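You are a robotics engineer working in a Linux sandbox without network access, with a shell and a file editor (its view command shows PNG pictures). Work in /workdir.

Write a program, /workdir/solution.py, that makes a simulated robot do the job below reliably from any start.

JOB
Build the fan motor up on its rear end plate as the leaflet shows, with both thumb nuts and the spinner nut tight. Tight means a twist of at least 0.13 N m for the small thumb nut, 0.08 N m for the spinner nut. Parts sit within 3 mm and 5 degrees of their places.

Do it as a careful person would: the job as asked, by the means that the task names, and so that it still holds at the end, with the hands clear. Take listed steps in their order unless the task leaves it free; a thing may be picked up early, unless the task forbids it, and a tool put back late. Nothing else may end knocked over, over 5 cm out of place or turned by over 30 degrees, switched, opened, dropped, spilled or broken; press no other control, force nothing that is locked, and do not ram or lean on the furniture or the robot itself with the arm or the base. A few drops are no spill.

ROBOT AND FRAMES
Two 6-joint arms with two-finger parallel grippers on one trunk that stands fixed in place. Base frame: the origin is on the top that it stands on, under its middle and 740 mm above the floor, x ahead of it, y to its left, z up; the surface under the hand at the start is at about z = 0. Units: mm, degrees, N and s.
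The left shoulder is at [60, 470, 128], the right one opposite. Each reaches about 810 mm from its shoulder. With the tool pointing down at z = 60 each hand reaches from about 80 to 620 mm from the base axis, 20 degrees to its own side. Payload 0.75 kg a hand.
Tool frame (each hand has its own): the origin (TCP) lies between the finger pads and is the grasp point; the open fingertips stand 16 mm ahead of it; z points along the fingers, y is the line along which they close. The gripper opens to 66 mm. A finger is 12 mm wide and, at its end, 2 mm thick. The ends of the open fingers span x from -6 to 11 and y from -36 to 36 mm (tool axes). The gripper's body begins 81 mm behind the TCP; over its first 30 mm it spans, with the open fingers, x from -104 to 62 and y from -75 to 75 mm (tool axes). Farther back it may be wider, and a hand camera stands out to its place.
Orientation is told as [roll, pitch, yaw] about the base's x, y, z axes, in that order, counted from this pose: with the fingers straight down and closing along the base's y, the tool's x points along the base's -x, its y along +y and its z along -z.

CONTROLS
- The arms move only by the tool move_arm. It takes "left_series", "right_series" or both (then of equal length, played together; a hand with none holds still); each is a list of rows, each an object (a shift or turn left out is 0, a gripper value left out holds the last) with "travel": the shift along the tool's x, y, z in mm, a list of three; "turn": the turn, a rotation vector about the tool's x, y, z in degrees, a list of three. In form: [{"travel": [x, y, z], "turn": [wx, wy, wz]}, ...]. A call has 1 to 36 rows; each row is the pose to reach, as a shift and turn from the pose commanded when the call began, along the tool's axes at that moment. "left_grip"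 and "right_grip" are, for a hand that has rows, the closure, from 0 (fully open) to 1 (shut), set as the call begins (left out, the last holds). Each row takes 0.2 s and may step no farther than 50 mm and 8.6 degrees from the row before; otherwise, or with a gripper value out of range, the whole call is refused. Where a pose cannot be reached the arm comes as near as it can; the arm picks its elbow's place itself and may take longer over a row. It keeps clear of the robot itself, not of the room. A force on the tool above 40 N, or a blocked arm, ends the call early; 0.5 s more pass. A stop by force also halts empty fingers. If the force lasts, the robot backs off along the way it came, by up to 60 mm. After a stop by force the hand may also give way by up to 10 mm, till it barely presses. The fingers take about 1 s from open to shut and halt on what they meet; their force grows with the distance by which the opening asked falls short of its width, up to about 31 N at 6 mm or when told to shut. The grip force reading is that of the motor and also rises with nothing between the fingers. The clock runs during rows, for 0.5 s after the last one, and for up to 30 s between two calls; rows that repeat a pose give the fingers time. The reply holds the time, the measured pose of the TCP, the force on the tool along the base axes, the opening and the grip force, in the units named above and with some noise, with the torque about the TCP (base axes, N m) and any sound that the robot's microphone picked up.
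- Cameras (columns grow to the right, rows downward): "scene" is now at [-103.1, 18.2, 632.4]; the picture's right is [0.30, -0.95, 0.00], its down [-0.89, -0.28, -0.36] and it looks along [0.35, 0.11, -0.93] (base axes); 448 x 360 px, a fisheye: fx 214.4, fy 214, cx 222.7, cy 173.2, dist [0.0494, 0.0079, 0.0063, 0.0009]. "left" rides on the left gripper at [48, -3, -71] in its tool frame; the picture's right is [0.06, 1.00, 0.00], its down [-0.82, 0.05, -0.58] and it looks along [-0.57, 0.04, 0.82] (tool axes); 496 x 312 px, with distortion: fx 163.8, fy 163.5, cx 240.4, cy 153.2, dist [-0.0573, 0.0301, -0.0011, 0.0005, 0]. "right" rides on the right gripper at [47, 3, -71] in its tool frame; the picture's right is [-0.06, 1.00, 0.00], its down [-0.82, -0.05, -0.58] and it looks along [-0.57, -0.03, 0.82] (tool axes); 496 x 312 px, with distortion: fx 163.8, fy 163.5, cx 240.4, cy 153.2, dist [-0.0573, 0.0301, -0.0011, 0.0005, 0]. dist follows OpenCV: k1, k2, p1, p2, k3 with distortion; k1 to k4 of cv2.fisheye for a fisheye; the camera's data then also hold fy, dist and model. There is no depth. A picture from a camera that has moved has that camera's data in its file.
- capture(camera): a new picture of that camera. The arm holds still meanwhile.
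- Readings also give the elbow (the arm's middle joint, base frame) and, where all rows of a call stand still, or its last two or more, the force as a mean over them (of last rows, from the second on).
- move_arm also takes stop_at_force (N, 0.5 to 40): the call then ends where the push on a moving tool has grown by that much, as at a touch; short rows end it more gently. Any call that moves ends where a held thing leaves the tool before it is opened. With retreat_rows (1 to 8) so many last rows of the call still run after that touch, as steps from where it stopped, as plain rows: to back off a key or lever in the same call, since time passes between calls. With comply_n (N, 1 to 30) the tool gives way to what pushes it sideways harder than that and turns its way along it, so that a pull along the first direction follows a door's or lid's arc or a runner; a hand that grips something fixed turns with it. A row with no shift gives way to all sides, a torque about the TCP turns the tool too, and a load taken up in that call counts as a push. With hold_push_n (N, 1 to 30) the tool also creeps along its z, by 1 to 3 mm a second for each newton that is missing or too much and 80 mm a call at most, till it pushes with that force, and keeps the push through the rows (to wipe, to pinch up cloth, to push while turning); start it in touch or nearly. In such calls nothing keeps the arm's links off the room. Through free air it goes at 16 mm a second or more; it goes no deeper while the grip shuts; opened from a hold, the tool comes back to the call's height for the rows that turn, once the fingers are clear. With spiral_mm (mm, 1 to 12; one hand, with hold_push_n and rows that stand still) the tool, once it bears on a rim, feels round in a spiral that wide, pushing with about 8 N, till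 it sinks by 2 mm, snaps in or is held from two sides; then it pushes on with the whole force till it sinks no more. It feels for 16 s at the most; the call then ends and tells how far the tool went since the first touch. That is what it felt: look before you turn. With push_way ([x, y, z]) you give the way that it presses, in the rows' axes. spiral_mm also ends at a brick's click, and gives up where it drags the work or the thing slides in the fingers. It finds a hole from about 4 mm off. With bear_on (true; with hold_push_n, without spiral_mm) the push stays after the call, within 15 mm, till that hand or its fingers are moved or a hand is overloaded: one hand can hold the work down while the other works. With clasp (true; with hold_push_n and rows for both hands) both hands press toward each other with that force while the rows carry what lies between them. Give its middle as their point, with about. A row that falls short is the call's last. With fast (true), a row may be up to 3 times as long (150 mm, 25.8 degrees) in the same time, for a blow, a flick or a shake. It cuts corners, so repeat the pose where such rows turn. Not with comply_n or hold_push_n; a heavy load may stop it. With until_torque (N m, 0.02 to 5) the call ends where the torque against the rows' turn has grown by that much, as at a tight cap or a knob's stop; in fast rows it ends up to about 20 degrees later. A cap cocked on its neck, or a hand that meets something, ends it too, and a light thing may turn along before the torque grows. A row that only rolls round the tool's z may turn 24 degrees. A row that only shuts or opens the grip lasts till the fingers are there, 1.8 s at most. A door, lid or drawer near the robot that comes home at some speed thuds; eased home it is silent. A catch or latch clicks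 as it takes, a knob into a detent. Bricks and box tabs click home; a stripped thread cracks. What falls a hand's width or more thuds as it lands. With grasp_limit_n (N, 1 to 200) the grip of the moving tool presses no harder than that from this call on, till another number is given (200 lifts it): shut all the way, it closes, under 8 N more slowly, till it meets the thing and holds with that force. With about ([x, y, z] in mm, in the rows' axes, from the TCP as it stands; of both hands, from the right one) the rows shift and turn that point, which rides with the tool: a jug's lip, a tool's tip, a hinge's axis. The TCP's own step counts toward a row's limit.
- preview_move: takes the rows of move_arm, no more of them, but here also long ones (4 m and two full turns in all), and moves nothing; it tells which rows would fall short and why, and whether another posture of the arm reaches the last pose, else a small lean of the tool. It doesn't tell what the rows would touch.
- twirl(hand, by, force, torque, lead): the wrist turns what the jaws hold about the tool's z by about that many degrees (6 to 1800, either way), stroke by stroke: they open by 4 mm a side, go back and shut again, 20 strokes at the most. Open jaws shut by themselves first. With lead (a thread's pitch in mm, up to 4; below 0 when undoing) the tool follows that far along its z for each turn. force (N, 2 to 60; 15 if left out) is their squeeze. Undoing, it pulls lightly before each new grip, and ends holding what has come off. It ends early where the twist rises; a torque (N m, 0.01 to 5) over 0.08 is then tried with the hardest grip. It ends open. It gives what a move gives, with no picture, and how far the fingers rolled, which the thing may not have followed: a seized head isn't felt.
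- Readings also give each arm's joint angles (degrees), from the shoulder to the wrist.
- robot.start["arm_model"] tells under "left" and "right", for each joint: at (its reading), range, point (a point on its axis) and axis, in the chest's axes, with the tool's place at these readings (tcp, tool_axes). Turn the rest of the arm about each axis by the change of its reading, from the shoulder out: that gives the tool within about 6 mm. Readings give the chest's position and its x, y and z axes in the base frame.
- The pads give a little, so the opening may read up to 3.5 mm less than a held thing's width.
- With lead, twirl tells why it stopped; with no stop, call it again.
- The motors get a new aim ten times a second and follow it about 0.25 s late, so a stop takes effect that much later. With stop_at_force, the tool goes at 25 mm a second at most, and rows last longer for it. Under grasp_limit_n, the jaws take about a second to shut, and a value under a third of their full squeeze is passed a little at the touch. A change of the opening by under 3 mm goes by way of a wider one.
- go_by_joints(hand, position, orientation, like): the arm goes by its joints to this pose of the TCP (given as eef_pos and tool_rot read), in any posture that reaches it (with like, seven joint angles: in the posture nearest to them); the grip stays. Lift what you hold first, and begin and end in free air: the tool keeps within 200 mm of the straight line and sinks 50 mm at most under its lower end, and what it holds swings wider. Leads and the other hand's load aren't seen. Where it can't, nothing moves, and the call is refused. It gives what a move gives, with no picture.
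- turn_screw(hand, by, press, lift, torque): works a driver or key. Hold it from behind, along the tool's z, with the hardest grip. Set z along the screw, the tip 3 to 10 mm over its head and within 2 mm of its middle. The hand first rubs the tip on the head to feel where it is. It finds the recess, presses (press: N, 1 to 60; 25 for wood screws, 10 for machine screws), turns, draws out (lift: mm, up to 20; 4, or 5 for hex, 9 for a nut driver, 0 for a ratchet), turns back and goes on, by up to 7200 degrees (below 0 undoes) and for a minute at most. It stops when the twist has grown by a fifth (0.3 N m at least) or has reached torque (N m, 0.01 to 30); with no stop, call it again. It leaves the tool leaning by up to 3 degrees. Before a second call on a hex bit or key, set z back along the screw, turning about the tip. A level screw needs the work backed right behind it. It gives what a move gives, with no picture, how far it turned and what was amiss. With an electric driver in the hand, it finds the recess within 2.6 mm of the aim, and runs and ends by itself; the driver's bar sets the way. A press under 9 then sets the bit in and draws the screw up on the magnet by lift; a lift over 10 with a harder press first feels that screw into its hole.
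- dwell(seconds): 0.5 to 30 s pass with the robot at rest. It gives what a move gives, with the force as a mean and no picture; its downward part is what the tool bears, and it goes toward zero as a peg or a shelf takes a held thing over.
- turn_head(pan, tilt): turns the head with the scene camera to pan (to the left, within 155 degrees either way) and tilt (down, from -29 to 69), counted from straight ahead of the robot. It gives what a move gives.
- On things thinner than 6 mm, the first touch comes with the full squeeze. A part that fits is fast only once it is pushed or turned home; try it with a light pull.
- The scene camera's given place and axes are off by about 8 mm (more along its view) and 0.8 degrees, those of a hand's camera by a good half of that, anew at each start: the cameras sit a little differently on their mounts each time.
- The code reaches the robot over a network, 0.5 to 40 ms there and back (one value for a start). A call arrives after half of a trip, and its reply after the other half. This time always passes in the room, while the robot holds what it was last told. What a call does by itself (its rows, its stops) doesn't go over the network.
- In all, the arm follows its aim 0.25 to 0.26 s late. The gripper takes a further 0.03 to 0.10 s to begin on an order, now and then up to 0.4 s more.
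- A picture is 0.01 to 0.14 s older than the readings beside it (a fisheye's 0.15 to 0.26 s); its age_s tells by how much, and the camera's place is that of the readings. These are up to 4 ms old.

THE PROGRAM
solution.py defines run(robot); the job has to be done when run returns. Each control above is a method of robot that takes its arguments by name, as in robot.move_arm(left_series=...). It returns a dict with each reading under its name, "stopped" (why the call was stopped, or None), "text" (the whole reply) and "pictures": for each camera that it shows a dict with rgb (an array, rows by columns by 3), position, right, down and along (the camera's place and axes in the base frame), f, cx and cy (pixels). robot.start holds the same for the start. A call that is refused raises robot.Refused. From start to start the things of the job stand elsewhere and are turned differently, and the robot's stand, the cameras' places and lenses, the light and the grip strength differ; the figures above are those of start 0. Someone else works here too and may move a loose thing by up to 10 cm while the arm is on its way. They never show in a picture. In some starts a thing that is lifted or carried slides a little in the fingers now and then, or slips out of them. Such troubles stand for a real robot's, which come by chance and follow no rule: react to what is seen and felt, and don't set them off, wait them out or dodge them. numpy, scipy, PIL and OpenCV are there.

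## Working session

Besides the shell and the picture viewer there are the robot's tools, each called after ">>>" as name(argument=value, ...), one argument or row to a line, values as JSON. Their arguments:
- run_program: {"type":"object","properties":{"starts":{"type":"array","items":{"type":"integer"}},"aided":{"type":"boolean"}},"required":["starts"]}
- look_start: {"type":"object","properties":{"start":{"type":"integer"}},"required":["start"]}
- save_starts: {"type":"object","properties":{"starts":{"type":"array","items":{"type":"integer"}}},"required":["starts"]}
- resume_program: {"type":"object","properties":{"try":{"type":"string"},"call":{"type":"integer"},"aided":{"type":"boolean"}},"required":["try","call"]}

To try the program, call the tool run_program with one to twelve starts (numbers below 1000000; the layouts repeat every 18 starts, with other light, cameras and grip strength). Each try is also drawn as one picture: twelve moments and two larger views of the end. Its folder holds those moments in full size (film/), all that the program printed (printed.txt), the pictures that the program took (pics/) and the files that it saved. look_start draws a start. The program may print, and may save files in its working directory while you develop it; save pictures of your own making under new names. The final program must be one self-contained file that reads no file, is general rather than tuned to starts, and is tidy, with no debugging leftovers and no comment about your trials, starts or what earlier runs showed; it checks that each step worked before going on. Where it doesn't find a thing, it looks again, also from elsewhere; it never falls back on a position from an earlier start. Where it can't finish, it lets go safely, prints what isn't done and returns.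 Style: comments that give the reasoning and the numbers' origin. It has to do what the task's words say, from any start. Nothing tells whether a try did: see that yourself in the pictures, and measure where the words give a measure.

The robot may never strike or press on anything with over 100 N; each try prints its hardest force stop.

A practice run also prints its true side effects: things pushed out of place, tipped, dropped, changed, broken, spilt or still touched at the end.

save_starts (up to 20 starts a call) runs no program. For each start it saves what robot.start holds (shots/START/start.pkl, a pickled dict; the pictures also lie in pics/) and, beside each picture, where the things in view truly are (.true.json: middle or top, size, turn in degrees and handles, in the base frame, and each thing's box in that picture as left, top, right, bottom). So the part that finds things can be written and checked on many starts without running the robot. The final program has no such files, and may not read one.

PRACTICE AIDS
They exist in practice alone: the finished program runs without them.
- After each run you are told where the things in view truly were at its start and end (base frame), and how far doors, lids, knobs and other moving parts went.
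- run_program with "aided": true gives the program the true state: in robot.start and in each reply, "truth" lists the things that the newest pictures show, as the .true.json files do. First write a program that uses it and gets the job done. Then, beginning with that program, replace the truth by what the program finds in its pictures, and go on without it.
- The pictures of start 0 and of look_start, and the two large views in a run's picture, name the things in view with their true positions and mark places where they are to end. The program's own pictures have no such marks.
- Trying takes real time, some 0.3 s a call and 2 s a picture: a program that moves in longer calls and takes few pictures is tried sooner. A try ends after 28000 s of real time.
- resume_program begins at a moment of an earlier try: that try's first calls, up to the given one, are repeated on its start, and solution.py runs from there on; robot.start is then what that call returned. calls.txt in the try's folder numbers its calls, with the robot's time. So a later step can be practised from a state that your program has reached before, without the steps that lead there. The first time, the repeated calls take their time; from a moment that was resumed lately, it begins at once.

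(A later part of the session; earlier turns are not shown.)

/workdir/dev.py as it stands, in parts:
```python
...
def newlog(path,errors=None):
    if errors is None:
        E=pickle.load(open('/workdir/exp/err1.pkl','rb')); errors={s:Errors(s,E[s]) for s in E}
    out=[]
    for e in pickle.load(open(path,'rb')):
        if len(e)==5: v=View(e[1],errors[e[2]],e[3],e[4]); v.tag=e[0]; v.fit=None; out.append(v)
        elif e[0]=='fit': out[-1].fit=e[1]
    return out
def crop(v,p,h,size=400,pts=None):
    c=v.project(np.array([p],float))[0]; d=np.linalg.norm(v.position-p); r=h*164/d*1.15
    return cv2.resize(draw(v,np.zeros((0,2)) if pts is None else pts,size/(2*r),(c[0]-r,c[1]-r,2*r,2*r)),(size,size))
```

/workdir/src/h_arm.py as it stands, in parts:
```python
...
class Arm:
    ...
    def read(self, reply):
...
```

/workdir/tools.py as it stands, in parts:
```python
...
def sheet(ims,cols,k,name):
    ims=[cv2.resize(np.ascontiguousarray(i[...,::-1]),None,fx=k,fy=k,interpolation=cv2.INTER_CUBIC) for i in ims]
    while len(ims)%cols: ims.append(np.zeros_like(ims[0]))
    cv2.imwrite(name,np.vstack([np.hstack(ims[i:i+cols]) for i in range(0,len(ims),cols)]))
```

```bash
cd /workdir && cat exp/common.py exp/manip.py exp/t.py; cat mk.py dev.py
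```

```text
import pickle, time
np.set_printoptions(precision=2,suppress=True,linewidth=200)
ERR1={'left': [-0.9138, 0.309, -0.0714, 0.5229, 2.4393, 4.0868, 0.0214, -0.3843, -0.0928, -0.1342, -1.4177, 0.9905, 4.8846, -0.0401, -0.5148, -0.0583], 'right': [0.0051, -1.0436, 0.4822, 1.9595, -1.9431, 2.5599, 0.3528, 0.229, 0.0604, 0.6742, 1.0668, -0.6168, -0.4501, 0.2531, 0.3473, 0.0382]}
LOG=[]
def shot(a,tag):
    v=a.look(); LOG.append((tag,v)); return v
def dump():
    pickle.dump([(t,dict(rgb=v.rgb,f=v.matrix[0,0],fy=v.matrix[1,1],cx=v.matrix[0,2],cy=v.matrix[1,2],dist=v.dist),v.side,v.q,v.opening) if isinstance(v,View) else (t,v) for t,v in LOG],open('log.pkl','wb'))
def arms1(robot):
    L,R=Arm(robot,'left'),Arm(robot,'right')
    for a in (L,R): a.errors.values=np.array(ERR1[a.side]); a.read(robot.start)
    return L,R
def P(*a): return np.array(a,float)
def say(a,tag):
    r=a.reply; s=a.side
    print(tag,'tip',a.tip,'rot',turn_between(tool_axes(round(np.degrees(np.arctan2(-a.axes[0,1],a.axes[1,1])))),a.axes)[:2],'F',r[s+'_force'],'w',a.opening,r[s+'_grip_force'],'t',r['time'],r['stopped'] or '')
FIX1=Thing(SHAPES['fixture'],(308.43,83.15,30.8),about_z(0.95))
def height(kind): return max(getattr(s,'top',23.3) for s in SHAPES[kind])
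def world(a,h): return Thing(h.shape,a.tip+a.axes@h.position,a.axes@h.axes)
def inhand(a,t): return Thing(t.shape,(t.position-a.tip)@a.axes,a.axes.T@t.axes)
def check(a,h,tag='held',others=()):
    v=shot(a,tag); t,sh=fit(world(a,h),[v],[2,.7,.7,1,3,3],frame=a.axes,others=others); h2=inhand(a,t); LOG.append(('fit',(t.position,t.axes)))
    print(tag,'in hand',h2.position,'moved',h2.position-h.position,'tilt',turn_between(h.axes,h2.axes),'share %.2f'%sh); return h2
def pick(a,kind,p,yaw,gz,width,force=200,pyaw=0,high=175,margin=16):
    A=tool_axes(yaw); p=P(*p); H=height(kind); t=Thing(SHAPES[kind],p,about_z(pyaw))
    a.go((P(*a.tip[:2],max(high,a.tip[2])),a.axes),(P(*p[:2],high),A),(p+P(0,0,H+20),A),opening=min(66,width+30),rest=3)
    v=shot(a,'before '+kind); t,sc=search(t,[v],8); t,sh=fit(t,[v],[2,2,.3,0,0,3]); print(kind,t.position,t.yaw(),'score %.2f share %.2f'%(sc,sh))
    off=a.settle(t.at(z=H+3),A); a.go((t.at(z=gz),A),step=5,opening=min(66,width+margin)); print('off',off,a.tip-t.at(z=gz))
    a.rest(1,opening=0,grasp_limit_n=force); say(a,'shut'); h=inhand(a,t); h.position[1]=0
    a.go((a.tip+P(0,0,25),A),step=8,rest=2); say(a,'lifted')
    return check(a,h)
def put(a,h,p,A): return p-A@h.position
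def watch(R):
    R.go((P(300,-200,200),tool_axes(90)),(P(308,-50,110),tool_axes(90,-50)),rest=3)
GRASP={'bearing':(22,3.8),'sleeve':(12,10),'stator':(58,15),'rotor':(7,82),'spacer':(14,6),'plate':(58,2.5),'washer':(14.5,-1.5),'nut':(16.5,6),'collar':(18,2.5),'impeller':(28,17),'spinner':(23.5,3.5)}
def travel(a,tip,axes,high=175,**kw):
    p0=P(*a.tip[:2],max(high,a.tip[2])); p1=P(*tip[:2],high); low=P(*a.tip[:2],a.tip[2]+25); poses=[]
    if a.tip[2]<high-25 and a.reaches(low,a.axes): poses.append((low,a.axes))
    poses+=[(p0,a.leaned(p0,a.axes)),(p1,a.leaned(p1,axes)),(tip,a.leaned(tip,axes))]
    a.go(*poses,rest=2,**kw)
def check(a,h,tag='held',others=()):
    v=shot(a,tag); t,sh=fit(h.out_of(a.tip,a.axes),[v],[.6,.5,.15,.5,.7,2],frame=a.axes,others=others); h2=t.within(a.tip,a.axes); LOG.append(('fit',(t.position,t.axes)))
    print(tag,'in hand',h2.position,'moved',h2.position-h.position,'tilt',turn_between(h.axes,h2.axes),'share %.2f'%sh); return h2
def pick(a,kind,p,yaw,pyaw=0,tilt=(0,0,0),high=175):
    width,gz=GRASP[kind]; p=P(*p); H=height(kind); t=Thing(SHAPES[kind],p,turn(tilt)@about_z(pyaw)); square=kind in('stator','plate')
    travel(a,p+P(0,0,H+22),tool_axes(yaw),high,opening=min(66,width+36))
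    v=shot(a,'before '+kind); t,sc=search(t,[v],8); t,sh=fit(t,[v],[2,2,.3,0,0,3] if kind!='plate' else [2,2,1,3,3,3]); print('\n'+kind,t.position,t.yaw(),'score %.2f share %.2f'%(sc,sh)); LOG.append(('fit',(t.position,t.axes)))
    if sc<.3: raise Trouble('gone')
    A=t.axes@tool_axes(90*round((yaw-t.yaw())/90)) if square else tool_axes(yaw)
    t0=t
    if kind in('nut','spinner'): t=Thing(t.shape,t.position+A@[2.2,0,0],t.axes)
    a.go((t.at(z=H+4),a.leaned(t.at(z=H+4),A)),opening=min(66,width+16),rest=2); a.settle(t.at(z=min(H+3,gz+15)),A,1.0); a.go((t.at(z=gz+1),A),step=5); off=a.tip-t.at(z=gz)
    if np.abs(off).max()>.8: off=a.settle(t.at(z=gz),A,.6,rise=5)
    a.rest(1,opening=0); say(a,'shut'); h=t0.within(a.tip,a.axes); h.position[1]=0.45 if a.side=='left' else 0
    up=a.tip+P(0,0,20); a.go((up,a.leaned(up,A)),step=7,rest=2); say(a,'lifted')
    return check(a,h)
def setdown(a,kind,h,p,yaw,high=175):
    A=tool_axes(yaw); travel(a,put(a,h,P(*p)+P(0,0,12),A),A,high); a.settle(put(a,h,P(*p)+P(0,0,4),A),A,1.5); a.press(2,8); say(a,'down'); t=h.out_of(a.tip,a.axes); print('foot',t.position,'tilt',t.tilt())
    a.rest(3,opening=GRASP[kind][0]+16); a.lead=0*SLACK; up=P(*a.tip[:2],height(kind)+15); a.go((up,a.leaned(up,A)),step=12); return t.position
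def place(a,kind,h,at,seat,entry,yaw,watcher=None,high=175,release=True):
    goal=FIX1.at(*at,seat); top=FIX1.at(*at,entry); A=tool_axes(yaw)
    if kind in('stator','plate'):
        A=min((FIX1.axes@about_z(k)@h.axes.T for k in (0,180)),key=lambda M:np.linalg.norm(turn_between(M,A)))
    elif kind=='rotor': A=turn(np.degrees(np.cross(A@h.axes[:,2],UP)))@A
    travel(a,put(a,h,top+P(0,0,12),A),A,high); h2=check(a,h,'over')
    for attempt in range(3):
        a.settle(put(a,h2,top+P(0,0,4),A),A); print('foot',h2.out_of(a.tip,a.axes).position-top)
        if watcher: shot(watcher,'side '+kind)
        if not release: return h2,A
        while True:
            z=a.tip[2]; left=h.out_of(a.tip,a.axes).position[2]-goal[2]; a.press(3,left+3); say(a,'press'); f=h.out_of(a.tip,a.axes).position-goal; print('foot-goal',f)
            if f[2]<1.5 or z-a.tip[2]<2: break
        if f[2]>2:
            a.press(6,spiral_mm=3); say(a,'spiral'); f=h.out_of(a.tip,a.axes).position-goal; print('foot-goal',f)
        check(a,h,'seated')
        if watcher: shot(watcher,'side '+kind)
        if f[2]<4: break
        a.lead=0*SLACK; a.go((put(a,h2,top+P(0,0,10),A),A),step=8)
    a.rest(3,opening=min(66,GRASP[kind][0]+10)); a.lead=0*SLACK; a.go((P(*a.tip[:2],max(125,a.tip[2]+30,top[2]+25)),A),step=15,rest=2); shot(a,'after '+kind)
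def extra(a): return ' | '.join(l for l in a.reply['text'].split('\n') if not l.startswith(('left_','right_','chest','head','time','left joints','right joints')))
def strokes(a,axis,width,yaw,half,count,grip=12,torque=.1,push=3,watcher=None):
    def pose(y): A=tool_axes(y); return axis+A@[2.8,0,0],A
    a.rest(2,opening=width+7); a.lead=0*SLACK; a.go(pose(yaw+half),rest=2); out=[]
    for n in range(count):
        a.rest(1,opening=0,grasp_limit_n=grip); w=a.opening; q0=a.q[5]; m0=a.reply['left_moment'][2]
        rows=[{'turn':[0,0,2*half*f]} for f in (1/3,2/3,1,1)]
        a.send(rows,until_torque=torque,**({'hold_push_n':3} if n<push else {})); stopped=a.reply['stopped']
        out.append('%d:%.0f m%.2f'%(n,q0-a.q[5],a.reply['left_moment'][2]))
        if n%8==0 or stopped: print(n,'w',w,'off',a.tip-pose(yaw-half)[0],a.reply['left_force'],'t',a.reply['time'],extra(a))
        if stopped and n>3: break
        a.rest(1,opening=width+7); a.lead=np.r_[a.lead[:5]*(n>=push),0]
        q=a.joints(*pose(yaw+half)); keep=a.q.copy()
        if np.abs(a.errors.tool(keep)[0]-a.errors.tool(q)[0]).max()>1.3: a.go(pose(yaw+half),rest=1)
        else:
            d=q[5]-a.q[5]; a.send([{'turn':[0,0,-d*f]} for f in (1/3,2/3,1,1)])
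        if n%8==0 and watcher: shot(watcher,'side stroke'); shot(a,'stroke')
    print(' '.join(out))
def tighten(a,limit,n):
    a.rest(1,opening=0,grasp_limit_n=limit); q0=a.q[5]; out=[]
    for i in range(n):
        a.send([{'turn':[0,0,3]}]*3); out.append('%.1f:%.2f%s'%(q0-a.q[5],a.reply['left_moment'][2],extra(a)))
    print('tighten',limit,a.reply['left_grip_force'],' '.join(out))
def gap(v,centre,z):
    an=np.radians(np.arange(0,360,2.)); pts=np.c_[centre[0]+50*np.cos(an),centre[1]+50*np.sin(an),0*an+z]; ok=v.shows(pts)
    c=sample(v.rgb,v.project(pts)).astype(float); teal=(c[:,1]>c[:,0]*1.15)*1.
    return np.degrees(np.angle((np.exp(5j*an)*(teal[ok].mean()-teal))[ok].sum()))/5
def run(robot):
    L,R=arms1(robot); S=STUDS; C=(0,0)
    def ferry(kind,p,to,yaw=0):
        travel(L,P(300,300,175),tool_axes(0)); R.go((P(300,-150,175),tool_axes(60)))
        p=setdown(R,kind,pick(R,kind,p,yaw),to,60); travel(R,P(250,-200,175),tool_axes(60)); return p
    try:
        place(L,'bearing',pick(L,'bearing',(253.5,193,17.5),12),C,0,3,-45)
        place(L,'rotor',pick(L,'rotor',(169.2,173.8,1),0),C,-8.5,8,-45,high=205)
        place(L,'collar',pick(L,'collar',ferry('collar',(183.6,-144.7,1),(150,50,1)),-45),C,80,118.5,-45)
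        place(L,'impeller',pick(L,'impeller',ferry('impeller',(393.3,-86.5,1),(150,55,1)),-45),C,89,118.5,-45)
        h,A=place(L,'spinner',pick(L,'spinner',(112.6,-4.6,1),-90),C,112,118.5,90,release=False); L.press(3,10); say(L,'spinner on'); print(h.out_of(L.tip,L.axes).position-FIX1.position)
        g=gap(shot(L,'gap'),FIX1.position,130); g=-80+wrap(g+80,72); print('gap',g)
        out=about_z(g)[:,0]; AR=about_z(g+180)@tool_axes(0,-62); tip=FIX1.at(z=95)+48*out
        R.go((P(330,-200,200),tool_axes(g+180)),(tip-70*AR[:,2],AR),opening=0,rest=2); shot(R,'side block'); print(R.q)
        R.go((tip,AR),step=10,rest=2); say(R,'block'); shot(R,'side block'); shot(L,'blocked')
        for n in range(14):
            q0=L.q[5]; L.send([{'turn':[0,0,24*i]} for i in range(1,13)]+[{'turn':[0,0,288]}],until_torque=.12,**({'hold_push_n':3} if n==0 else {})); d=q0-L.q[5]; st=L.reply['stopped']
            v=shot(L,'stroke'); t,sh=fit(Thing(SHAPES['spinner'],FIX1.at(z=114)),[v],[.3,.3,3,0,0,0])
            print(n,'%.0f'%d,'m',L.reply['left_moment'][2],'tip',L.tip-FIX1.position,'z %.2f'%(t.position[2]-30.8),'RF',R.read(L.reply)['right_force'],'t',L.reply['time'],extra(L))
            if st: break
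            L.send([{'turn':[0,0,0]}]*3+[{'turn':[0,0,-d*i/12]} for i in range(1,13)],opening=32); L.rest(1,opening=0,grasp_limit_n=20)
        L.send([{'turn':[0,0,0]}]*3+[{'turn':[0,0,-min(d,150)*i/8]} for i in range(1,9)],opening=32); tighten(L,200,40); shot(L,'tight')
        L.rest(3,opening=40); L.lead=0*SLACK; L.go((L.tip+P(0,0,50),L.axes),step=15); shot(L,'end'); R.read(L.reply); R.go((tip-70*AR[:,2],AR),opening=None,step=15); R.rest(4,opening=66); shot(R,'side end')
    finally: dump()
import sys,glob
# usage: mk.py extra.py ...  -> solution.py = src/* + extras
s=''.join(open(f).read() for f in sorted(glob.glob('/workdir/src/*.py')))
for f in sys.argv[1:]: s+='\n\n'+open(f).read()
open('/workdir/solution.py','w').write(s); compile(s,'solution.py','exec')
import glob,pickle,json,sys,time
for _f in sorted(glob.glob('/workdir/src/*.py')): exec(compile(open(_f).read(),_f,'exec'))
from tools import truth,start,plot,sheet
np.set_printoptions(precision=2,suppress=True,linewidth=200)
def oldviews(files,errors):
    V=[]
    for f in files:
        for l in pickle.load(open(f,'rb')):
            s=l.get('side','left')
            if l['pic'] and s!='scene':
                r=l['r']; o=r[s+'_tool_rot']; v=View(l['pic'],errors[s],inverse(s,np.array(r[s+'_eef_pos']),tool_axes(o[2],o[1],o[0])),r[s+'_grip_width']); v.tag=l['tag']; V.append(v)
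    return V
def level(v,centre,z,half,res=0.25):
    g=np.arange(-half,half,res); P=np.stack(np.broadcast_arrays(centre[0]-g[:,None],centre[1]-g[None,:],z),-1)
    return sample(v.rgb,v.project(P),cv2.INTER_CUBIC)
def draw(v,pts,k=5,box=None,gamma=.75):
    uv=v.project(pts) if pts.shape[-1]==3 else pts
    if box is None:
        c=(uv.min(0)+uv.max(0))/2; h=max((uv.max(0)-uv.min(0)).max()/2+8,15); box=(c[0]-h,c[1]-h,2*h,2*h); k=k/(2*h) if k>20 else k
    M=np.array([[k,0,-box[0]*k],[0,k,-box[1]*k]],float)
    im=cv2.warpAffine((255*(v.rgb/255.)**gamma).astype(np.uint8),M,(int(round(box[2]*k)),int(round(box[3]*k))),flags=cv2.INTER_CUBIC)
    for p in (uv-box[:2])*k: cv2.circle(im,tuple(int(x) for x in np.round(p*8)),7,(0,255,0),-1,cv2.LINE_AA,3)
    return im
def newlog(path,errors=None):
    if errors is None:
        E=pickle.load(open('/workdir/exp/err1.pkl','rb')); errors={s:Errors(s,E[s]) for s in E}
    out=[]
    for e in pickle.load(open(path,'rb')):
        if len(e)==5: v=View(e[1],errors[e[2]],e[3],e[4]); v.tag=e[0]; v.fit=None; out.append(v)
        elif e[0]=='fit': out[-1].fit=e[1]
    return out
def crop(v,p,h,size=400,pts=None):
    c=v.project(np.array([p],float))[0]; d=np.linalg.norm(v.position-p); r=h*164/d*1.15
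    return cv2.resize(draw(v,np.zeros((0,2)) if pts is None else pts,size/(2*r),(c[0]-r,c[1]-r,2*r,2*r)),(size,size))
```

```bash
cd /workdir && cat tools.py; cat runs/016_start1/printed.txt | tail -40; ls runs/016_start1 runs/016_start1/film; cat runs/016_start1/calls.txt | tail -60 | cut -c1-200
```

```text
import pickle, json, numpy as np, cv2
def start(n): return pickle.load(open(f'/workdir/shots/{n}/start.pkl','rb'))
def truth(n):
    seen={}
    for c in ('scene','left','right'):
        for t in json.load(open(f'/workdir/shots/{n}/pics/000_{c}.true.json'))['things']:
            seen[(t['name'],tuple(t['centre']))]=t
    return list(seen.values())
def up(rgb,k,name):
    cv2.imwrite(name,cv2.resize(rgb[...,::-1],None,fx=k,fy=k,interpolation=cv2.INTER_CUBIC))
from scipy.spatial.transform import Rotation as Rot
def camR(p): return np.array([p['right'],p['down'],p['along']],float).T
def KD(p):
    return np.array([[p['f'],0,p['cx']],[0,p['fy'],p['cy']],[0,0,1.]]), np.array(p['dist'],float)
def ray(p,uv):
    K,D=KD(p); uv=np.array(uv,float).reshape(-1,1,2)
    n=(cv2.fisheye.undistortPoints(uv,K,D) if p['model']=='fisheye' else cv2.undistortPoints(uv,K,D)).reshape(-1,2)
    d=np.c_[n,np.ones(len(n))]@camR(p).T
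    return d/np.linalg.norm(d,axis=1,keepdims=True)
def onplane(p,uv,z=0):
    d=ray(p,uv); c=np.array(p['position'],float)
    return c+d*((z-c[2])/d[:,2])[:,None]
def proj(p,X):
    K,D=KD(p); X=(np.array(X,float).reshape(-1,3)-p['position'])@camR(p)
    if p['model']=='fisheye': return cv2.fisheye.projectPoints(X.reshape(-1,1,3),np.zeros(3),np.zeros(3),K,D)[0].reshape(-1,2)
    return cv2.projectPoints(X,np.zeros(3),np.zeros(3),K,D)[0].reshape(-1,2)
def plot(series,name,W=1400,H=260):
    """series: list of (title, [y arrays])"""
    out=[]
    for title,ys in series:
        im=np.full((H,W,3),255,np.uint8); lo=min(np.nanmin(y) for y in ys); hi=max(np.nanmax(y) for y in ys)+1e-9
        n=max(len(y) for y in ys)
        for k,y in enumerate(ys):
            pts=np.c_[50+np.arange(len(y))*(W-60)/max(n-1,1),H-10-(np.array(y)-lo)/(hi-lo)*(H-30)].astype(np.int32)
            col=[(200,0,0),(0,0,220),(0,150,0),(0,140,200),(150,0,150),(0,0,0)][k%6]
            cv2.polylines(im,[pts],False,col,1,cv2.LINE_AA)
            if n<300:
                for q in pts: cv2.circle(im,tuple(map(int,q)),2,col,-1)
        cv2.putText(im,f'{title} [{lo:.2f},{hi:.2f}]',(60,14),0,0.5,(0,0,0),1); im[-1]=0; out.append(im)
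    cv2.imwrite(name,np.vstack(out))
def sheet(ims,cols,k,name):
    ims=[cv2.resize(np.ascontiguousarray(i[...,::-1]),None,fx=k,fy=k,interpolation=cv2.INTER_CUBIC) for i in ims]
    while len(ims)%cols: ims.append(np.zeros_like(ims[0]))
    cv2.imwrite(name,np.vstack([np.hstack(ims[i:i+cols]) for i in range(0,len(ims),cols)]))
press tip [308.83  81.81 117.35] rot [-0.73  0.16] F [1.3, -1.3, 7.9] w 16.9 30.8 t 144.8 
foot-goal [ 0.32 -1.31  3.12]
spiral tip [308.52  82.98 116.68] rot [-0.43  0.12] F [-3.0, 4.6, 4.3] w 16.8 31.1 t 161.6 
foot-goal [ 0.01 -0.12  2.45]
seated in hand [-0.64  0.33  3.41] moved [-0.75  0.33 -0.02] tilt [0.01 0.22 0.01] share 0.50

impeller [393.47 -87.91   1.04] 0.00033127051167946154 score 0.59 share 0.50
shut tip [393.6  -87.96  16.25] rot [-0.22  0.08] F [-0.7, -2.0, 4.2] w 28.6 30.8 t 186.3 
lifted tip [391.92 -88.6   32.39] rot [-0.41  0.38] F [-0.7, -1.3, -3.6] w 28.6 30.7 t 187.8 
held in hand [ 0.7   0.05 15.25] moved [0.6  0.05 0.04] tilt [ 0.98  1.67 -0.26] share 0.57
down tip [148.95  54.45  21.64] rot [-0.44  0.11] F [-0.3, -4.6, 1.0] w 28.6 30.9 t 200.0 
foot [148.53  53.75   6.39] tilt 2.215685312721677

impeller [148.55  52.88   6.46] 0.0021475573611550755 score 0.62 share 0.49
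shut tip [147.83  53.1   23.88] rot [0.01 0.11] F [1.7, -2.4, 5.2] w 28.7 31.7 t 215.3 
lifted tip [147.81  53.85  43.38] rot [0.07 0.04] F [0.5, -1.4, -4.0] w 28.7 31.0 t 216.9 
held in hand [-0.35  0.63 17.41] moved [ 0.35  0.18 -0.  ] tilt [ 0.13  0.3  -0.03] share 0.35
over in hand [-0.31  1.16 17.42] moved [0.04 0.52 0.  ] tilt [-0.35 -0.38 -0.01] share 0.36
foot [0.63 0.31 2.66]
press tip [307.49  81.22 154.94] rot [-0.75 -0.43] F [2.0, -5.2, 3.6] w 28.7 30.7 t 229.1 
foot-goal [-0.12 -1.95 17.73]
press tip [307.32  81.2  153.92] rot [-0.83 -0.49] F [3.8, -4.7, 4.4] w 28.7 30.9 t 231.2 
foot-goal [-0.27 -2.   16.71]
spiral tip [305.61  78.87 136.97] rot [-1.82 -0.57] F [-0.3, -2.1, 4.1] w 28.7 30.7 t 236.1 stopped in row 2 (left hand): it sank and bears again, or is held from two sides; the commanded pose is now the measured one
foot-goal [-1.95 -4.63 -0.23]
seated in hand [-0.52  1.41 17.42] moved [-0.17  0.77  0.01] tilt [-0.14  0.07  0.01] share 0.48

spinner [111.01  -6.83   1.2 ] 0.0003627401460013981 score 0.66 share 0.75
shut tip [109.95  -3.95   4.26] rot [0.04 0.17] F [0.1, 2.5, 2.2] w 22.6 30.7 t 253.9 
lifted tip [112.24  -4.27  22.11] rot [-0.02 -0.42] F [0.2, 0.2, -2.3] w 22.6 31.4 t 255.4 
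held in hand [-2.92  0.54  3.07] moved [-0.04  0.09  0.01] tilt [-0.03 -0.16  0.  ] share 0.60
over in hand [-2.88  0.44  3.11] moved [ 0.04 -0.1   0.04] tilt [ 0.04 -0.37  0.02] share 0.49
foot [-0.36 -0.18  5.03]
spinner on tip [309.01  78.14 151.69] rot [-0.47  0.14] F [2.0, -3.0, 10.5] w 22.8 31.1 t 266.9 
[  0.14  -2.15 117.76]
gap -76.24535952517049
[  39.65   18.26   98.6    70.61   58.11 -106.96]
block tip [319.73  36.41 124.08] rot [59.93 15.03] F [-4.2, -7.5, 0.7] w 0.4 21.7 t 273.6 
0 144 m -0.06 tip [  2.55   5.55 120.68] z 112.22 RF [-0.8, 0.4, 0.5] t 276.6 stopped in row 8 (left hand): the torque grew by the amount asked; the commanded pose is now the measured one
tighten 200 31.0 2.6:0.06 5.3:0.07 8.4:0.03 11.3:0.07 14.6:0.07 17.5:0.06 20.7:0.04 23.5:0.07 26.8:0.08 29.7:0.11 32.4:0.04 35.5:0.10 38.4:0.06 41.6:0.12 44.3:0.06 47.7:0.06 50.6:0.07 53.3:0.06 56.3:0.08 59.4:0.05 62.3:0.07 65.6:0.07 68.5:0.12 71.4:0.13 74.4:0.09 77.7:0.09 80.3:0.05 83.3:0.11 86.6:0.07 89.4:0.09 92.3:0.08 95.7:0.06 98.2:0.04 101.6:0.06 104.5:0.08 107.7:0.10 110.3:0.07 113.6:0.08 116.4:0.10 119.6:0.07
runs/016_start1:
calls.txt
film
film.png
log.pkl
pics
printed.txt
solution.py

runs/016_start1/film:
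00_0s.png
01_19s.png
02_41s.png
03_67s.png
04_84s.png
05_102s.png
06_122s.png
07_162s.png
08_195s.png
09_249s.png
10_295s.png
11_333s.png
146 263.3 s capture
147 265.3 s move_arm
148 266.9 s move_arm
149 266.9 s capture
150 271.2 s move_arm
151 271.3 s capture
152 273.6 s move_arm
153 273.6 s capture
154 273.7 s capture
155 276.6 s move_arm
156 276.6 s capture
157 279.6 s move_arm
158 280.5 s move_arm
159 281.6 s move_arm
160 282.7 s move_arm
161 283.9 s move_arm
162 285.0 s move_arm
163 286.1 s move_arm
164 287.3 s move_arm
165 288.4 s move_arm
166 289.5 s move_arm
167 290.6 s move_arm
168 291.8 s move_arm
169 292.9 s move_arm
170 294.1 s move_arm
171 295.2 s move_arm
172 296.3 s move_arm
173 297.4 s move_arm
174 298.6 s move_arm
175 299.7 s move_arm
176 300.8 s move_arm
177 302.0 s move_arm
178 303.1 s move_arm
179 304.2 s move_arm
180 305.4 s move_arm
181 306.5 s move_arm
182 307.6 s move_arm
183 308.7 s move_arm
184 309.9 s move_arm
185 311.0 s move_arm
186 312.1 s move_arm
187 313.3 s move_arm
188 314.4 s move_arm
189 315.5 s move_arm
190 316.7 s move_arm
191 317.8 s move_arm
192 318.9 s move_arm
193 320.0 s move_arm
194 321.2 s move_arm
195 322.3 s move_arm
196 323.4 s move_arm
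197 324.6 s move_arm
198 325.7 s move_arm
199 325.7 s capture
200 327.1 s move_arm
201 328.6 s move_arm
202 328.6 s capture
203 330.4 s move_arm
204 332.5 s move_arm
205 332.5 s capture
```

View /workdir/start0/pics/000_scene.png

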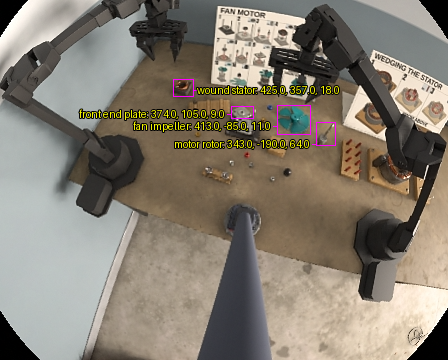

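```bash
cd /workdir && cat > t5.py <<'E'
exec(open('dev.py').read())
V=newlog('runs/016_start1/log.pkl')
print([(i,v.tag) for i,v in enumerate(V)])
S=[v for v in V if v.tag in('gap','side block','blocked','stroke','tight','end','side end')]
sheet([(255*(v.rgb/255.)**.8).astype(np.uint8) for v in S],3,1.25,'v/a.png')
E
python t5.py
```

```text
[(0, 'before bearing'), (1, 'held'), (2, 'over'), (3, 'seated'), (4, 'after bearing'), (5, 'before rotor'), (6, 'held'), (7, 'over'), (8, 'seated'), (9, 'after rotor'), (10, 'before collar'), (11, 'held'), (12, 'before collar'), (13, 'held'), (14, 'over'), (15, 'seated'), (16, 'after collar'), (17, 'before impeller'), (18, 'held'), (19, 'before impeller'), (20, 'held'), (21, 'over'), (22, 'seated'), (23, 'after impeller'), (24, 'before spinner'), (25, 'held'), (26, 'over'), (27, 'gap'), (28, 'side block'), (29, 'side block'), (30, 'blocked'), (31, 'stroke'), (32, 'tight'), (33, 'end'), (34, 'side end')]
```

View /workdir/v/a.png

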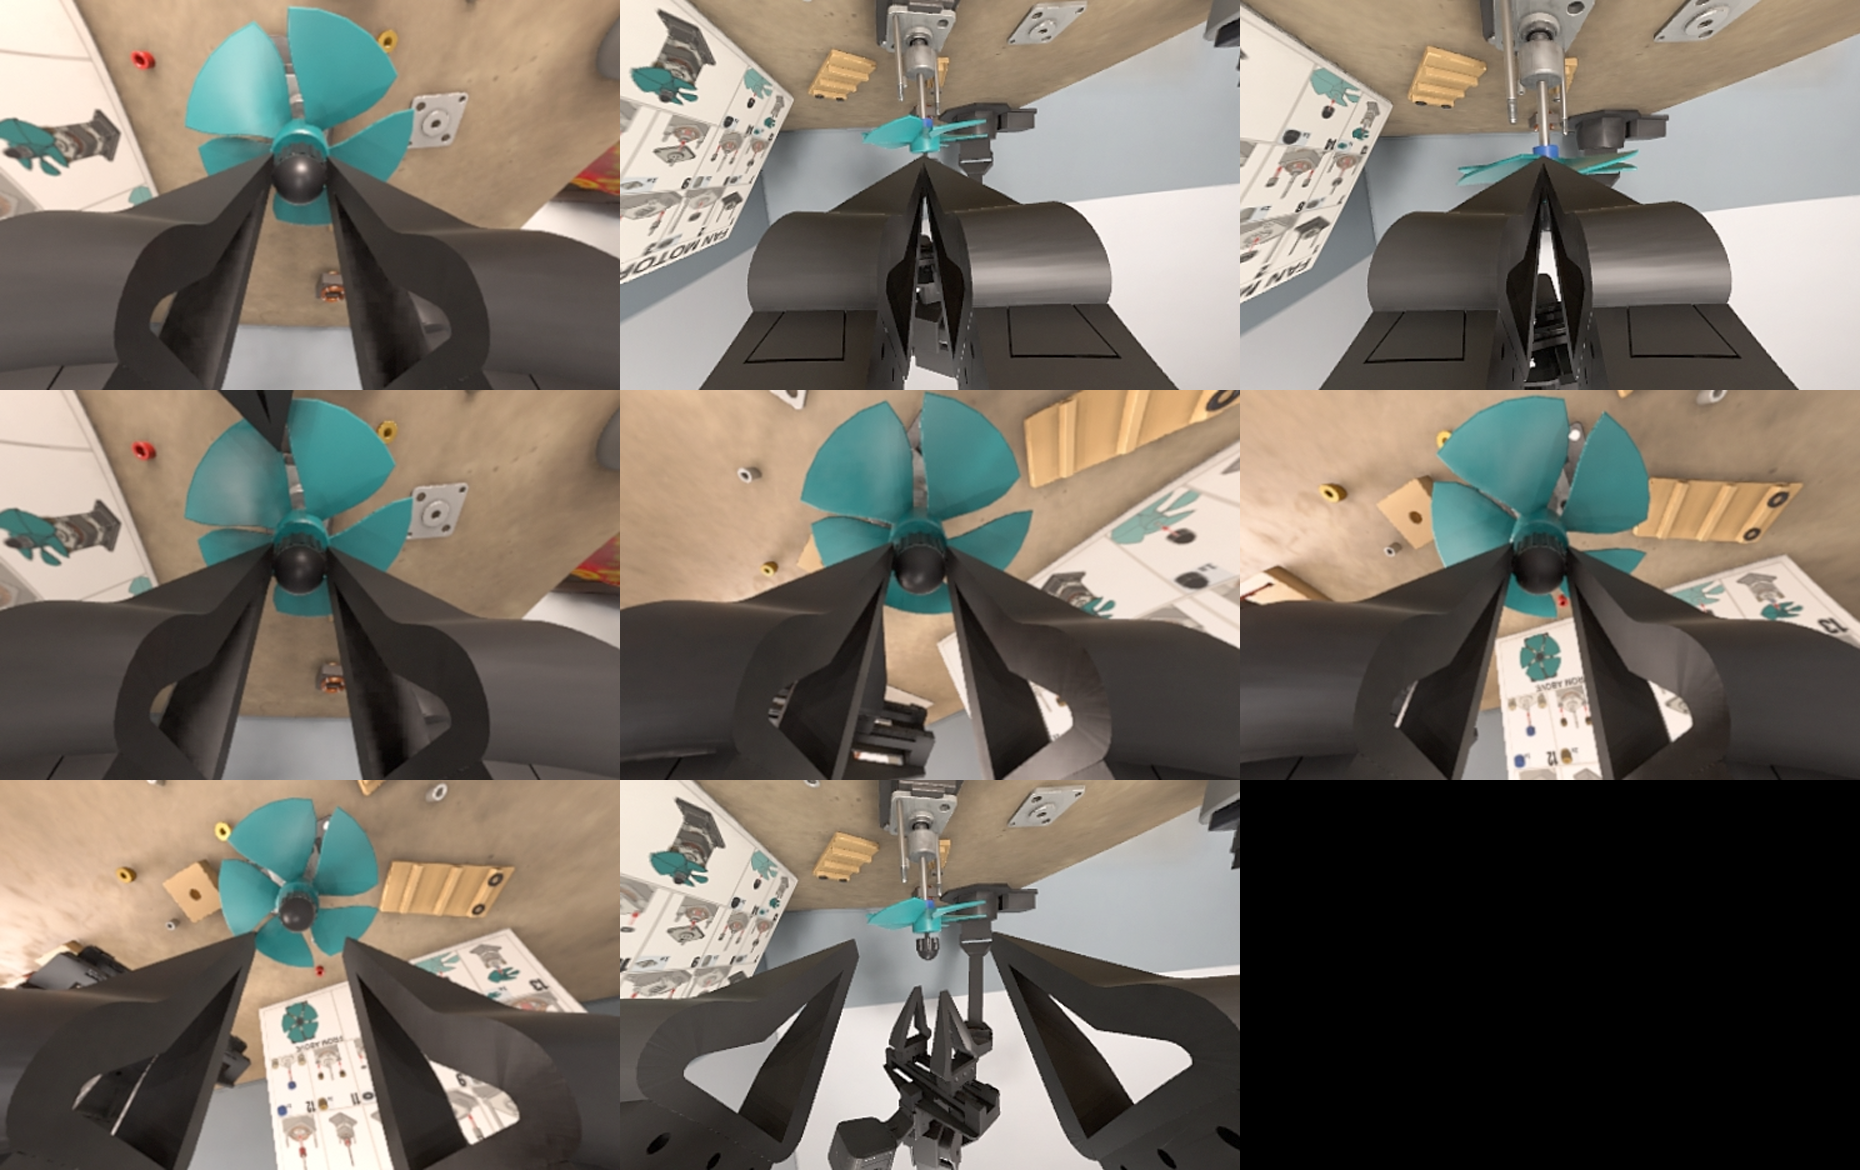

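```bash
cd /workdir && tail -60 runs/015_start1/printed.txt | cut -c1-900; ls runs/015_start1; ls v pics
```

```text
foot [-1.86 -0.77  3.16]
nut on tip [282.29 105.08 105.91] rot [-0.25  0.08] F [-0.2, 0.6, 10.0] w 15.7 30.9 t 1067.6 
0 w 5.7 off [-0.5   0.61 -5.51] [-2.3, 1.2, 4.0] t 1074.4 
8 w 5.7 off [-1.38  4.85 -2.45] [1.6, -1.3, 1.5] t 1132.5 
15 w 5.7 off [-2.02  5.92 -2.16] [1.5, -2.1, 0.1] t 1186.5 stopped in row 4 (left hand): the held thing left the tool; the commanded pose is now the measured one
0:67 m0.15 1:67 m0.12 2:67 m0.15 3:67 m0.15 4:67 m0.17 5:67 m0.15 6:67 m0.09 7:68 m0.10 8:67 m0.08 9:67 m0.16 10:67 m0.14 11:67 m0.15 12:67 m0.15 13:67 m0.14 14:67 m0.08 15:66 m-0.10
tighten 15 16.1 2.3:0.15 5.1:0.16 8.2:0.11 11.1:0.16 14.2:0.12 17.5:0.14 20.5:0.09 23.3:0.13 26.4:0.12 29.5:0.11 32.4:0.10 35.3:0.17 38.6:0.11 41.5:0.14 44.6:0.15 47.3:0.13 50.5:0.08 53.6:0.11 56.4:0.12 59.2:0.13

collar [ 183.38 -144.88    0.92] 0.00010876260111890636 score 0.65 share 0.82
shut tip [ 183.23 -144.73    2.7 ] rot [-0.06  0.03] F [0.7, 1.5, 5.8] w 16.9 30.9 t 1238.6 
lifted tip [ 182.79 -144.8    23.93] rot [-0.13  0.1 ] F [0.1, 0.5, -3.0] w 16.9 30.5 t 1240.1 
held in hand [-0.34  0.19  1.85] moved [-0.18  0.19  0.06] tilt [-0.14 -1.61 -0.01] share 0.75
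down tip [175.12  -5.81   2.88] rot [0.14 0.23] F [0.5, 0.4, 5.2] w 16.9 30.7 t 1250.3 
foot [175.11  -5.42   1.03] tilt 1.699417645551568

collar [174.84  -6.25   1.05] -1.3802052258352872e-05 score 0.70 share 0.85
shut tip [174.77  -6.33   2.58] rot [-0.19 -0.1 ] F [0.6, -2.0, 4.6] w 16.9 31.3 t 1271.5 
lifted tip [174.61  -7.15  20.93] rot [0.24 0.02] F [0.5, -1.0, -4.1] w 16.9 31.3 t 1273.0 
held in hand [0.12 0.51 1.58] moved [0.11 0.51 0.05] tilt [ 0.11 -1.19  0.01] share 0.81
over in hand [0.05 0.55 1.66] moved [-0.06  0.04  0.08] tilt [0.19 0.26 0.01] share 0.82
foot [ 0.38 -0.    5.19]
press tip [307.82  82.01 121.47] rot [-0.37 -0.09] F [1.0, -0.1, 2.1] w 16.9 31.4 t 1287.8 
foot-goal [-0.33 -0.7   6.09]
press tip [308.2   81.7  112.91] rot [-0.45 -0.31] F [1.1, 0.2, 6.8] w 16.9 30.9 t 1289.3 
foot-goal [ 0.05 -1.02 -2.47]
seated in hand [0.18 0.57 1.63] moved [0.06 0.06 0.05] tilt [-0.18  1.68  0.  ] share 0.60

impeller [393.69 -86.41   0.9 ] -5.301669960934239e-05 score 0.54 share 0.64
shut tip [393.2  -86.18  17.54] rot [-0.21 -0.11] F [2.2, 0.5, 3.7] w 28.5 31.1 t 1319.0 
lifted tip [391.9  -87.27  34.6 ] rot [-0.31  0.39] F [-1.1, -0.2, -4.4] w 28.5 31.4 t 1320.5 
held in hand [ 0.66 -0.18 16.64] moved [ 1.12 -0.18  0.01] tilt [ 1.43  2.47 -0.2 ] share 0.60
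down tip [191.14  51.43  17.55] rot [-0.04 -0.09] F [0.9, 1.1, 6.2] w 28.5 31.2 t 1330.7 
foot [190.99  50.76   0.91] tilt 2.8896964591292473

impeller [190.65  51.42   1.13] -0.0005965809027898136 score 0.61 share 0.47
shut tip [190.79  51.9   17.54] rot [0.26 0.07] F [0.2, 1.7, 2.8] w 28.7 31.1 t 1353.8 
lifted tip [190.67  51.2   34.41] rot [0.1  0.09] F [0.4, -0.5, -3.5] w 28.7 31.1 t 1355.4 
held in hand [-1.77  0.7  16.3 ] moved [-1.46  0.7  -0.11] tilt [-0.48 -5.25 -0.14] share 0.48
over in hand [-0.86  1.24 16.22] moved [ 0.92  0.54 -0.08] tilt [-0.58  1.72 -0.17] share 0.42
foot [-0.09 -0.43  2.96]
press tip [306.46  82.68 142.08] rot [-0.46 -0.31] F [3.4, -3.5, 0.9] w 28.7 31.0 t 1365.5 
foot-goal [-0.14 -1.35  3.99]
press tip [306.62  82.04 136.83] rot [-0.61 -0.44] F [3.4, -2.3, 1.8] w 28.7 31.1 t 1366.8 
foot-goal [ 0.06 -2.03 -1.24]
seated in hand [-1.65  1.22 16.21] moved [ 0.12  0.52 -0.09] tilt [-1.2  -0.18 -0.45] share 0.46

spinner [112.45  -4.28   1.06] 0.0004843738390377559 score 0.67 share 0.72
shut tip [112.7   -3.16   4.59] rot [ 0.22 -0.03] F [0.5, 2.5, 2.9] w 23.1 30.9 t 1379.0 
lifted tip [112.68  -4.37  22.73] rot [ 0.01 -0.  ] F [0.1, -1.0, -3.2] w 23.1 31.6 t 1380.5 
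held in hand [-1.51  0.44  3.57] moved [-0.38  0.44  0.05] tilt [ 0.3   1.96 -0.02] share 0.71
over in hand [-1.57  0.37  3.6 ] moved [-0.06 -0.08  0.02] tilt [-0.14 -3.35 -0.03] share 0.60
foot [-0.05  0.35  5.17]
spinner on tip [307.77  82.91 151.62] rot [-0.12 -0.39] F [0.8, -0.9, 11.1] w 23.1 31.0 t 1391.8 
[  0.73  -1.09 117.23]
0 w 23.1 off [ 1.26  0.65 -6.34] [1.4, -4.8, 4.6] t 1398.5 
0:68 m0.11 1:67 m0.03 2:67 m0.07 3:67 m0.04 4:67 m0.10 5:68 m0.03
0 w 23.2 off [ 0.75  0.2  -1.79] [-0.8, -1.2, -0.5] t 1442.3 
0:67 m0.09 1:68 m0.06 2:67 m0.11 3:68 m0.10 4:68 m0.07 5:68 m0.08
0 w 23.4 off [-0.27  0.73 -0.11] [2.0, -4.7, 0.3] t 1486.6 
0:67 m0.08 1:67 m0.07 2:67 m0.04 3:68 m0.09 4:67 m0.05 5:67 m0.06
calls.txt
film
film.png
log.pkl
pics
printed.txt
solution.py
pics:

v:
a.png
all0.png
all1.png
b.png
r0.png
s1.png
```

```bash
cd /workdir && cat > t5.py <<'E'
exec(open('dev.py').read())
V=newlog('runs/015_start1/log.pkl')
print([(i,v.tag) for i,v in enumerate(V)][-32:])
S=V[-15:]
ims=[]
for v in S:
    ims.append(crop(v,FIX1p:=np.array([308.43,83.15,30.8+108]),45,360))
sheet(ims,5,1,'v/a.png')
E
python t5.py; ls runs/003_start1/pics runs/002_start1/* | head -50
```

```text
[(102, 'stroke'), (103, 'after nut'), (104, 'before collar'), (105, 'held'), (106, 'before collar'), (107, 'held'), (108, 'over'), (109, 'side collar'), (110, 'seated'), (111, 'side collar'), (112, 'after collar'), (113, 'before impeller'), (114, 'held'), (115, 'before impeller'), (116, 'held'), (117, 'over'), (118, 'side impeller'), (119, 'seated'), (120, 'side impeller'), (121, 'after impeller'), (122, 'before spinner'), (123, 'held'), (124, 'over'), (125, 'side spinner'), (126, 'side spin'), (127, 'side spin'), (128, 'spin'), (129, 'side spin'), (130, 'spin'), (131, 'side spin'), (132, 'spin'),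 (133, 'end')]
runs/002_start1/pics:
000_left.json
000_left.png
000_right.json
000_right.png
000_scene.json
000_scene.png

runs/003_start1/pics:
000_left.json
000_left.png
000_right.json
000_right.png
000_scene.json
000_scene.png
003_left.json
003_left.png
005_left.json
005_left.png
008_left.json
008_left.png
010_left.json
010_left.png
012_left.json
012_left.png
014_left.json
014_left.png
016_left.json
016_left.png
019_left.json
019_left.png
021_left.json
021_left.png
023_left.json
023_left.png
025_left.json
025_left.png
027_left.json
027_left.png
031_left.json
031_left.png
033_left.json
033_left.png
035_left.json
035_left.png
```

View /workdir/v/a.png

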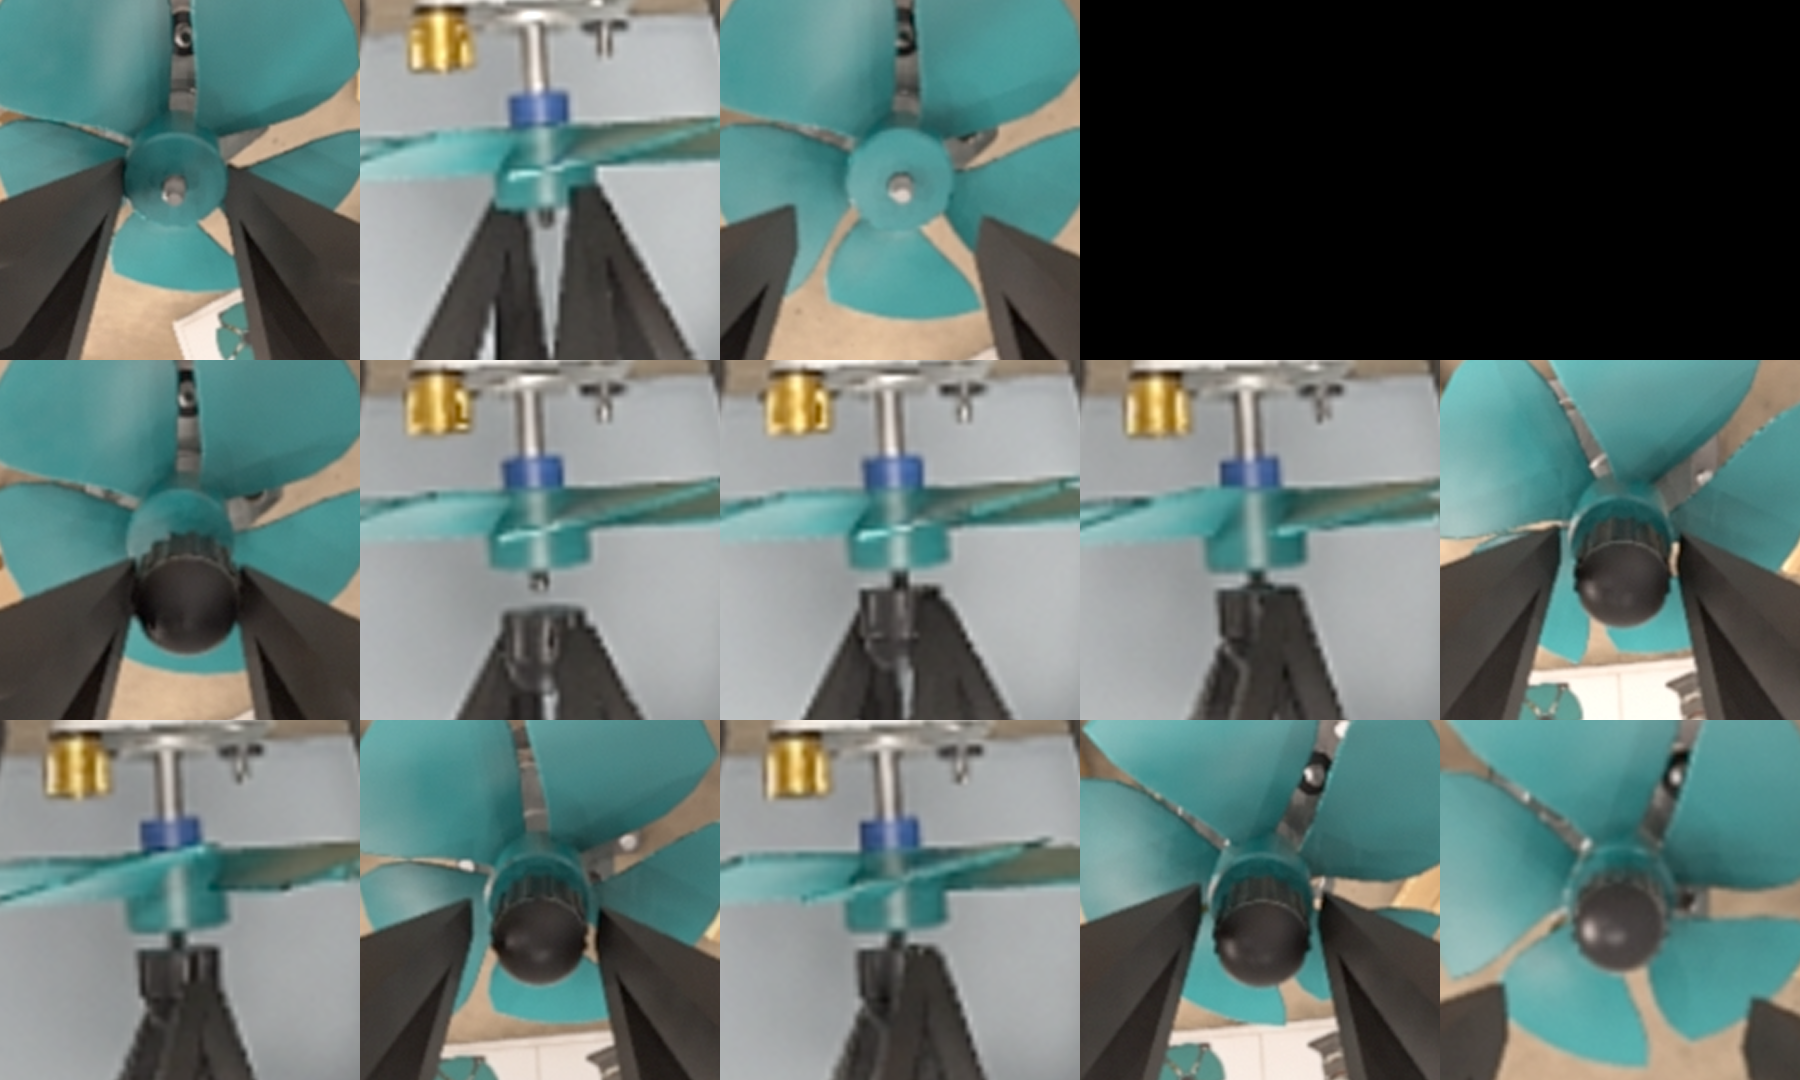

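```bash
cd /workdir && cat > t5.py <<'E'
import glob,cv2,numpy as np
f=sorted(glob.glob('runs/003_start1/pics/*_left.png'))
ims=[cv2.putText(cv2.imread(x),x[-12:],(5,20),0,.6,(0,0,255),2) for x in f]
print(len(ims))
while len(ims)%4: ims.append(ims[0]*0)
cv2.imwrite('v/a.png',np.vstack([np.hstack(ims[i:i+4]) for i in range(0,len(ims),4)]))
E
python t5.py
```

```text
16
```

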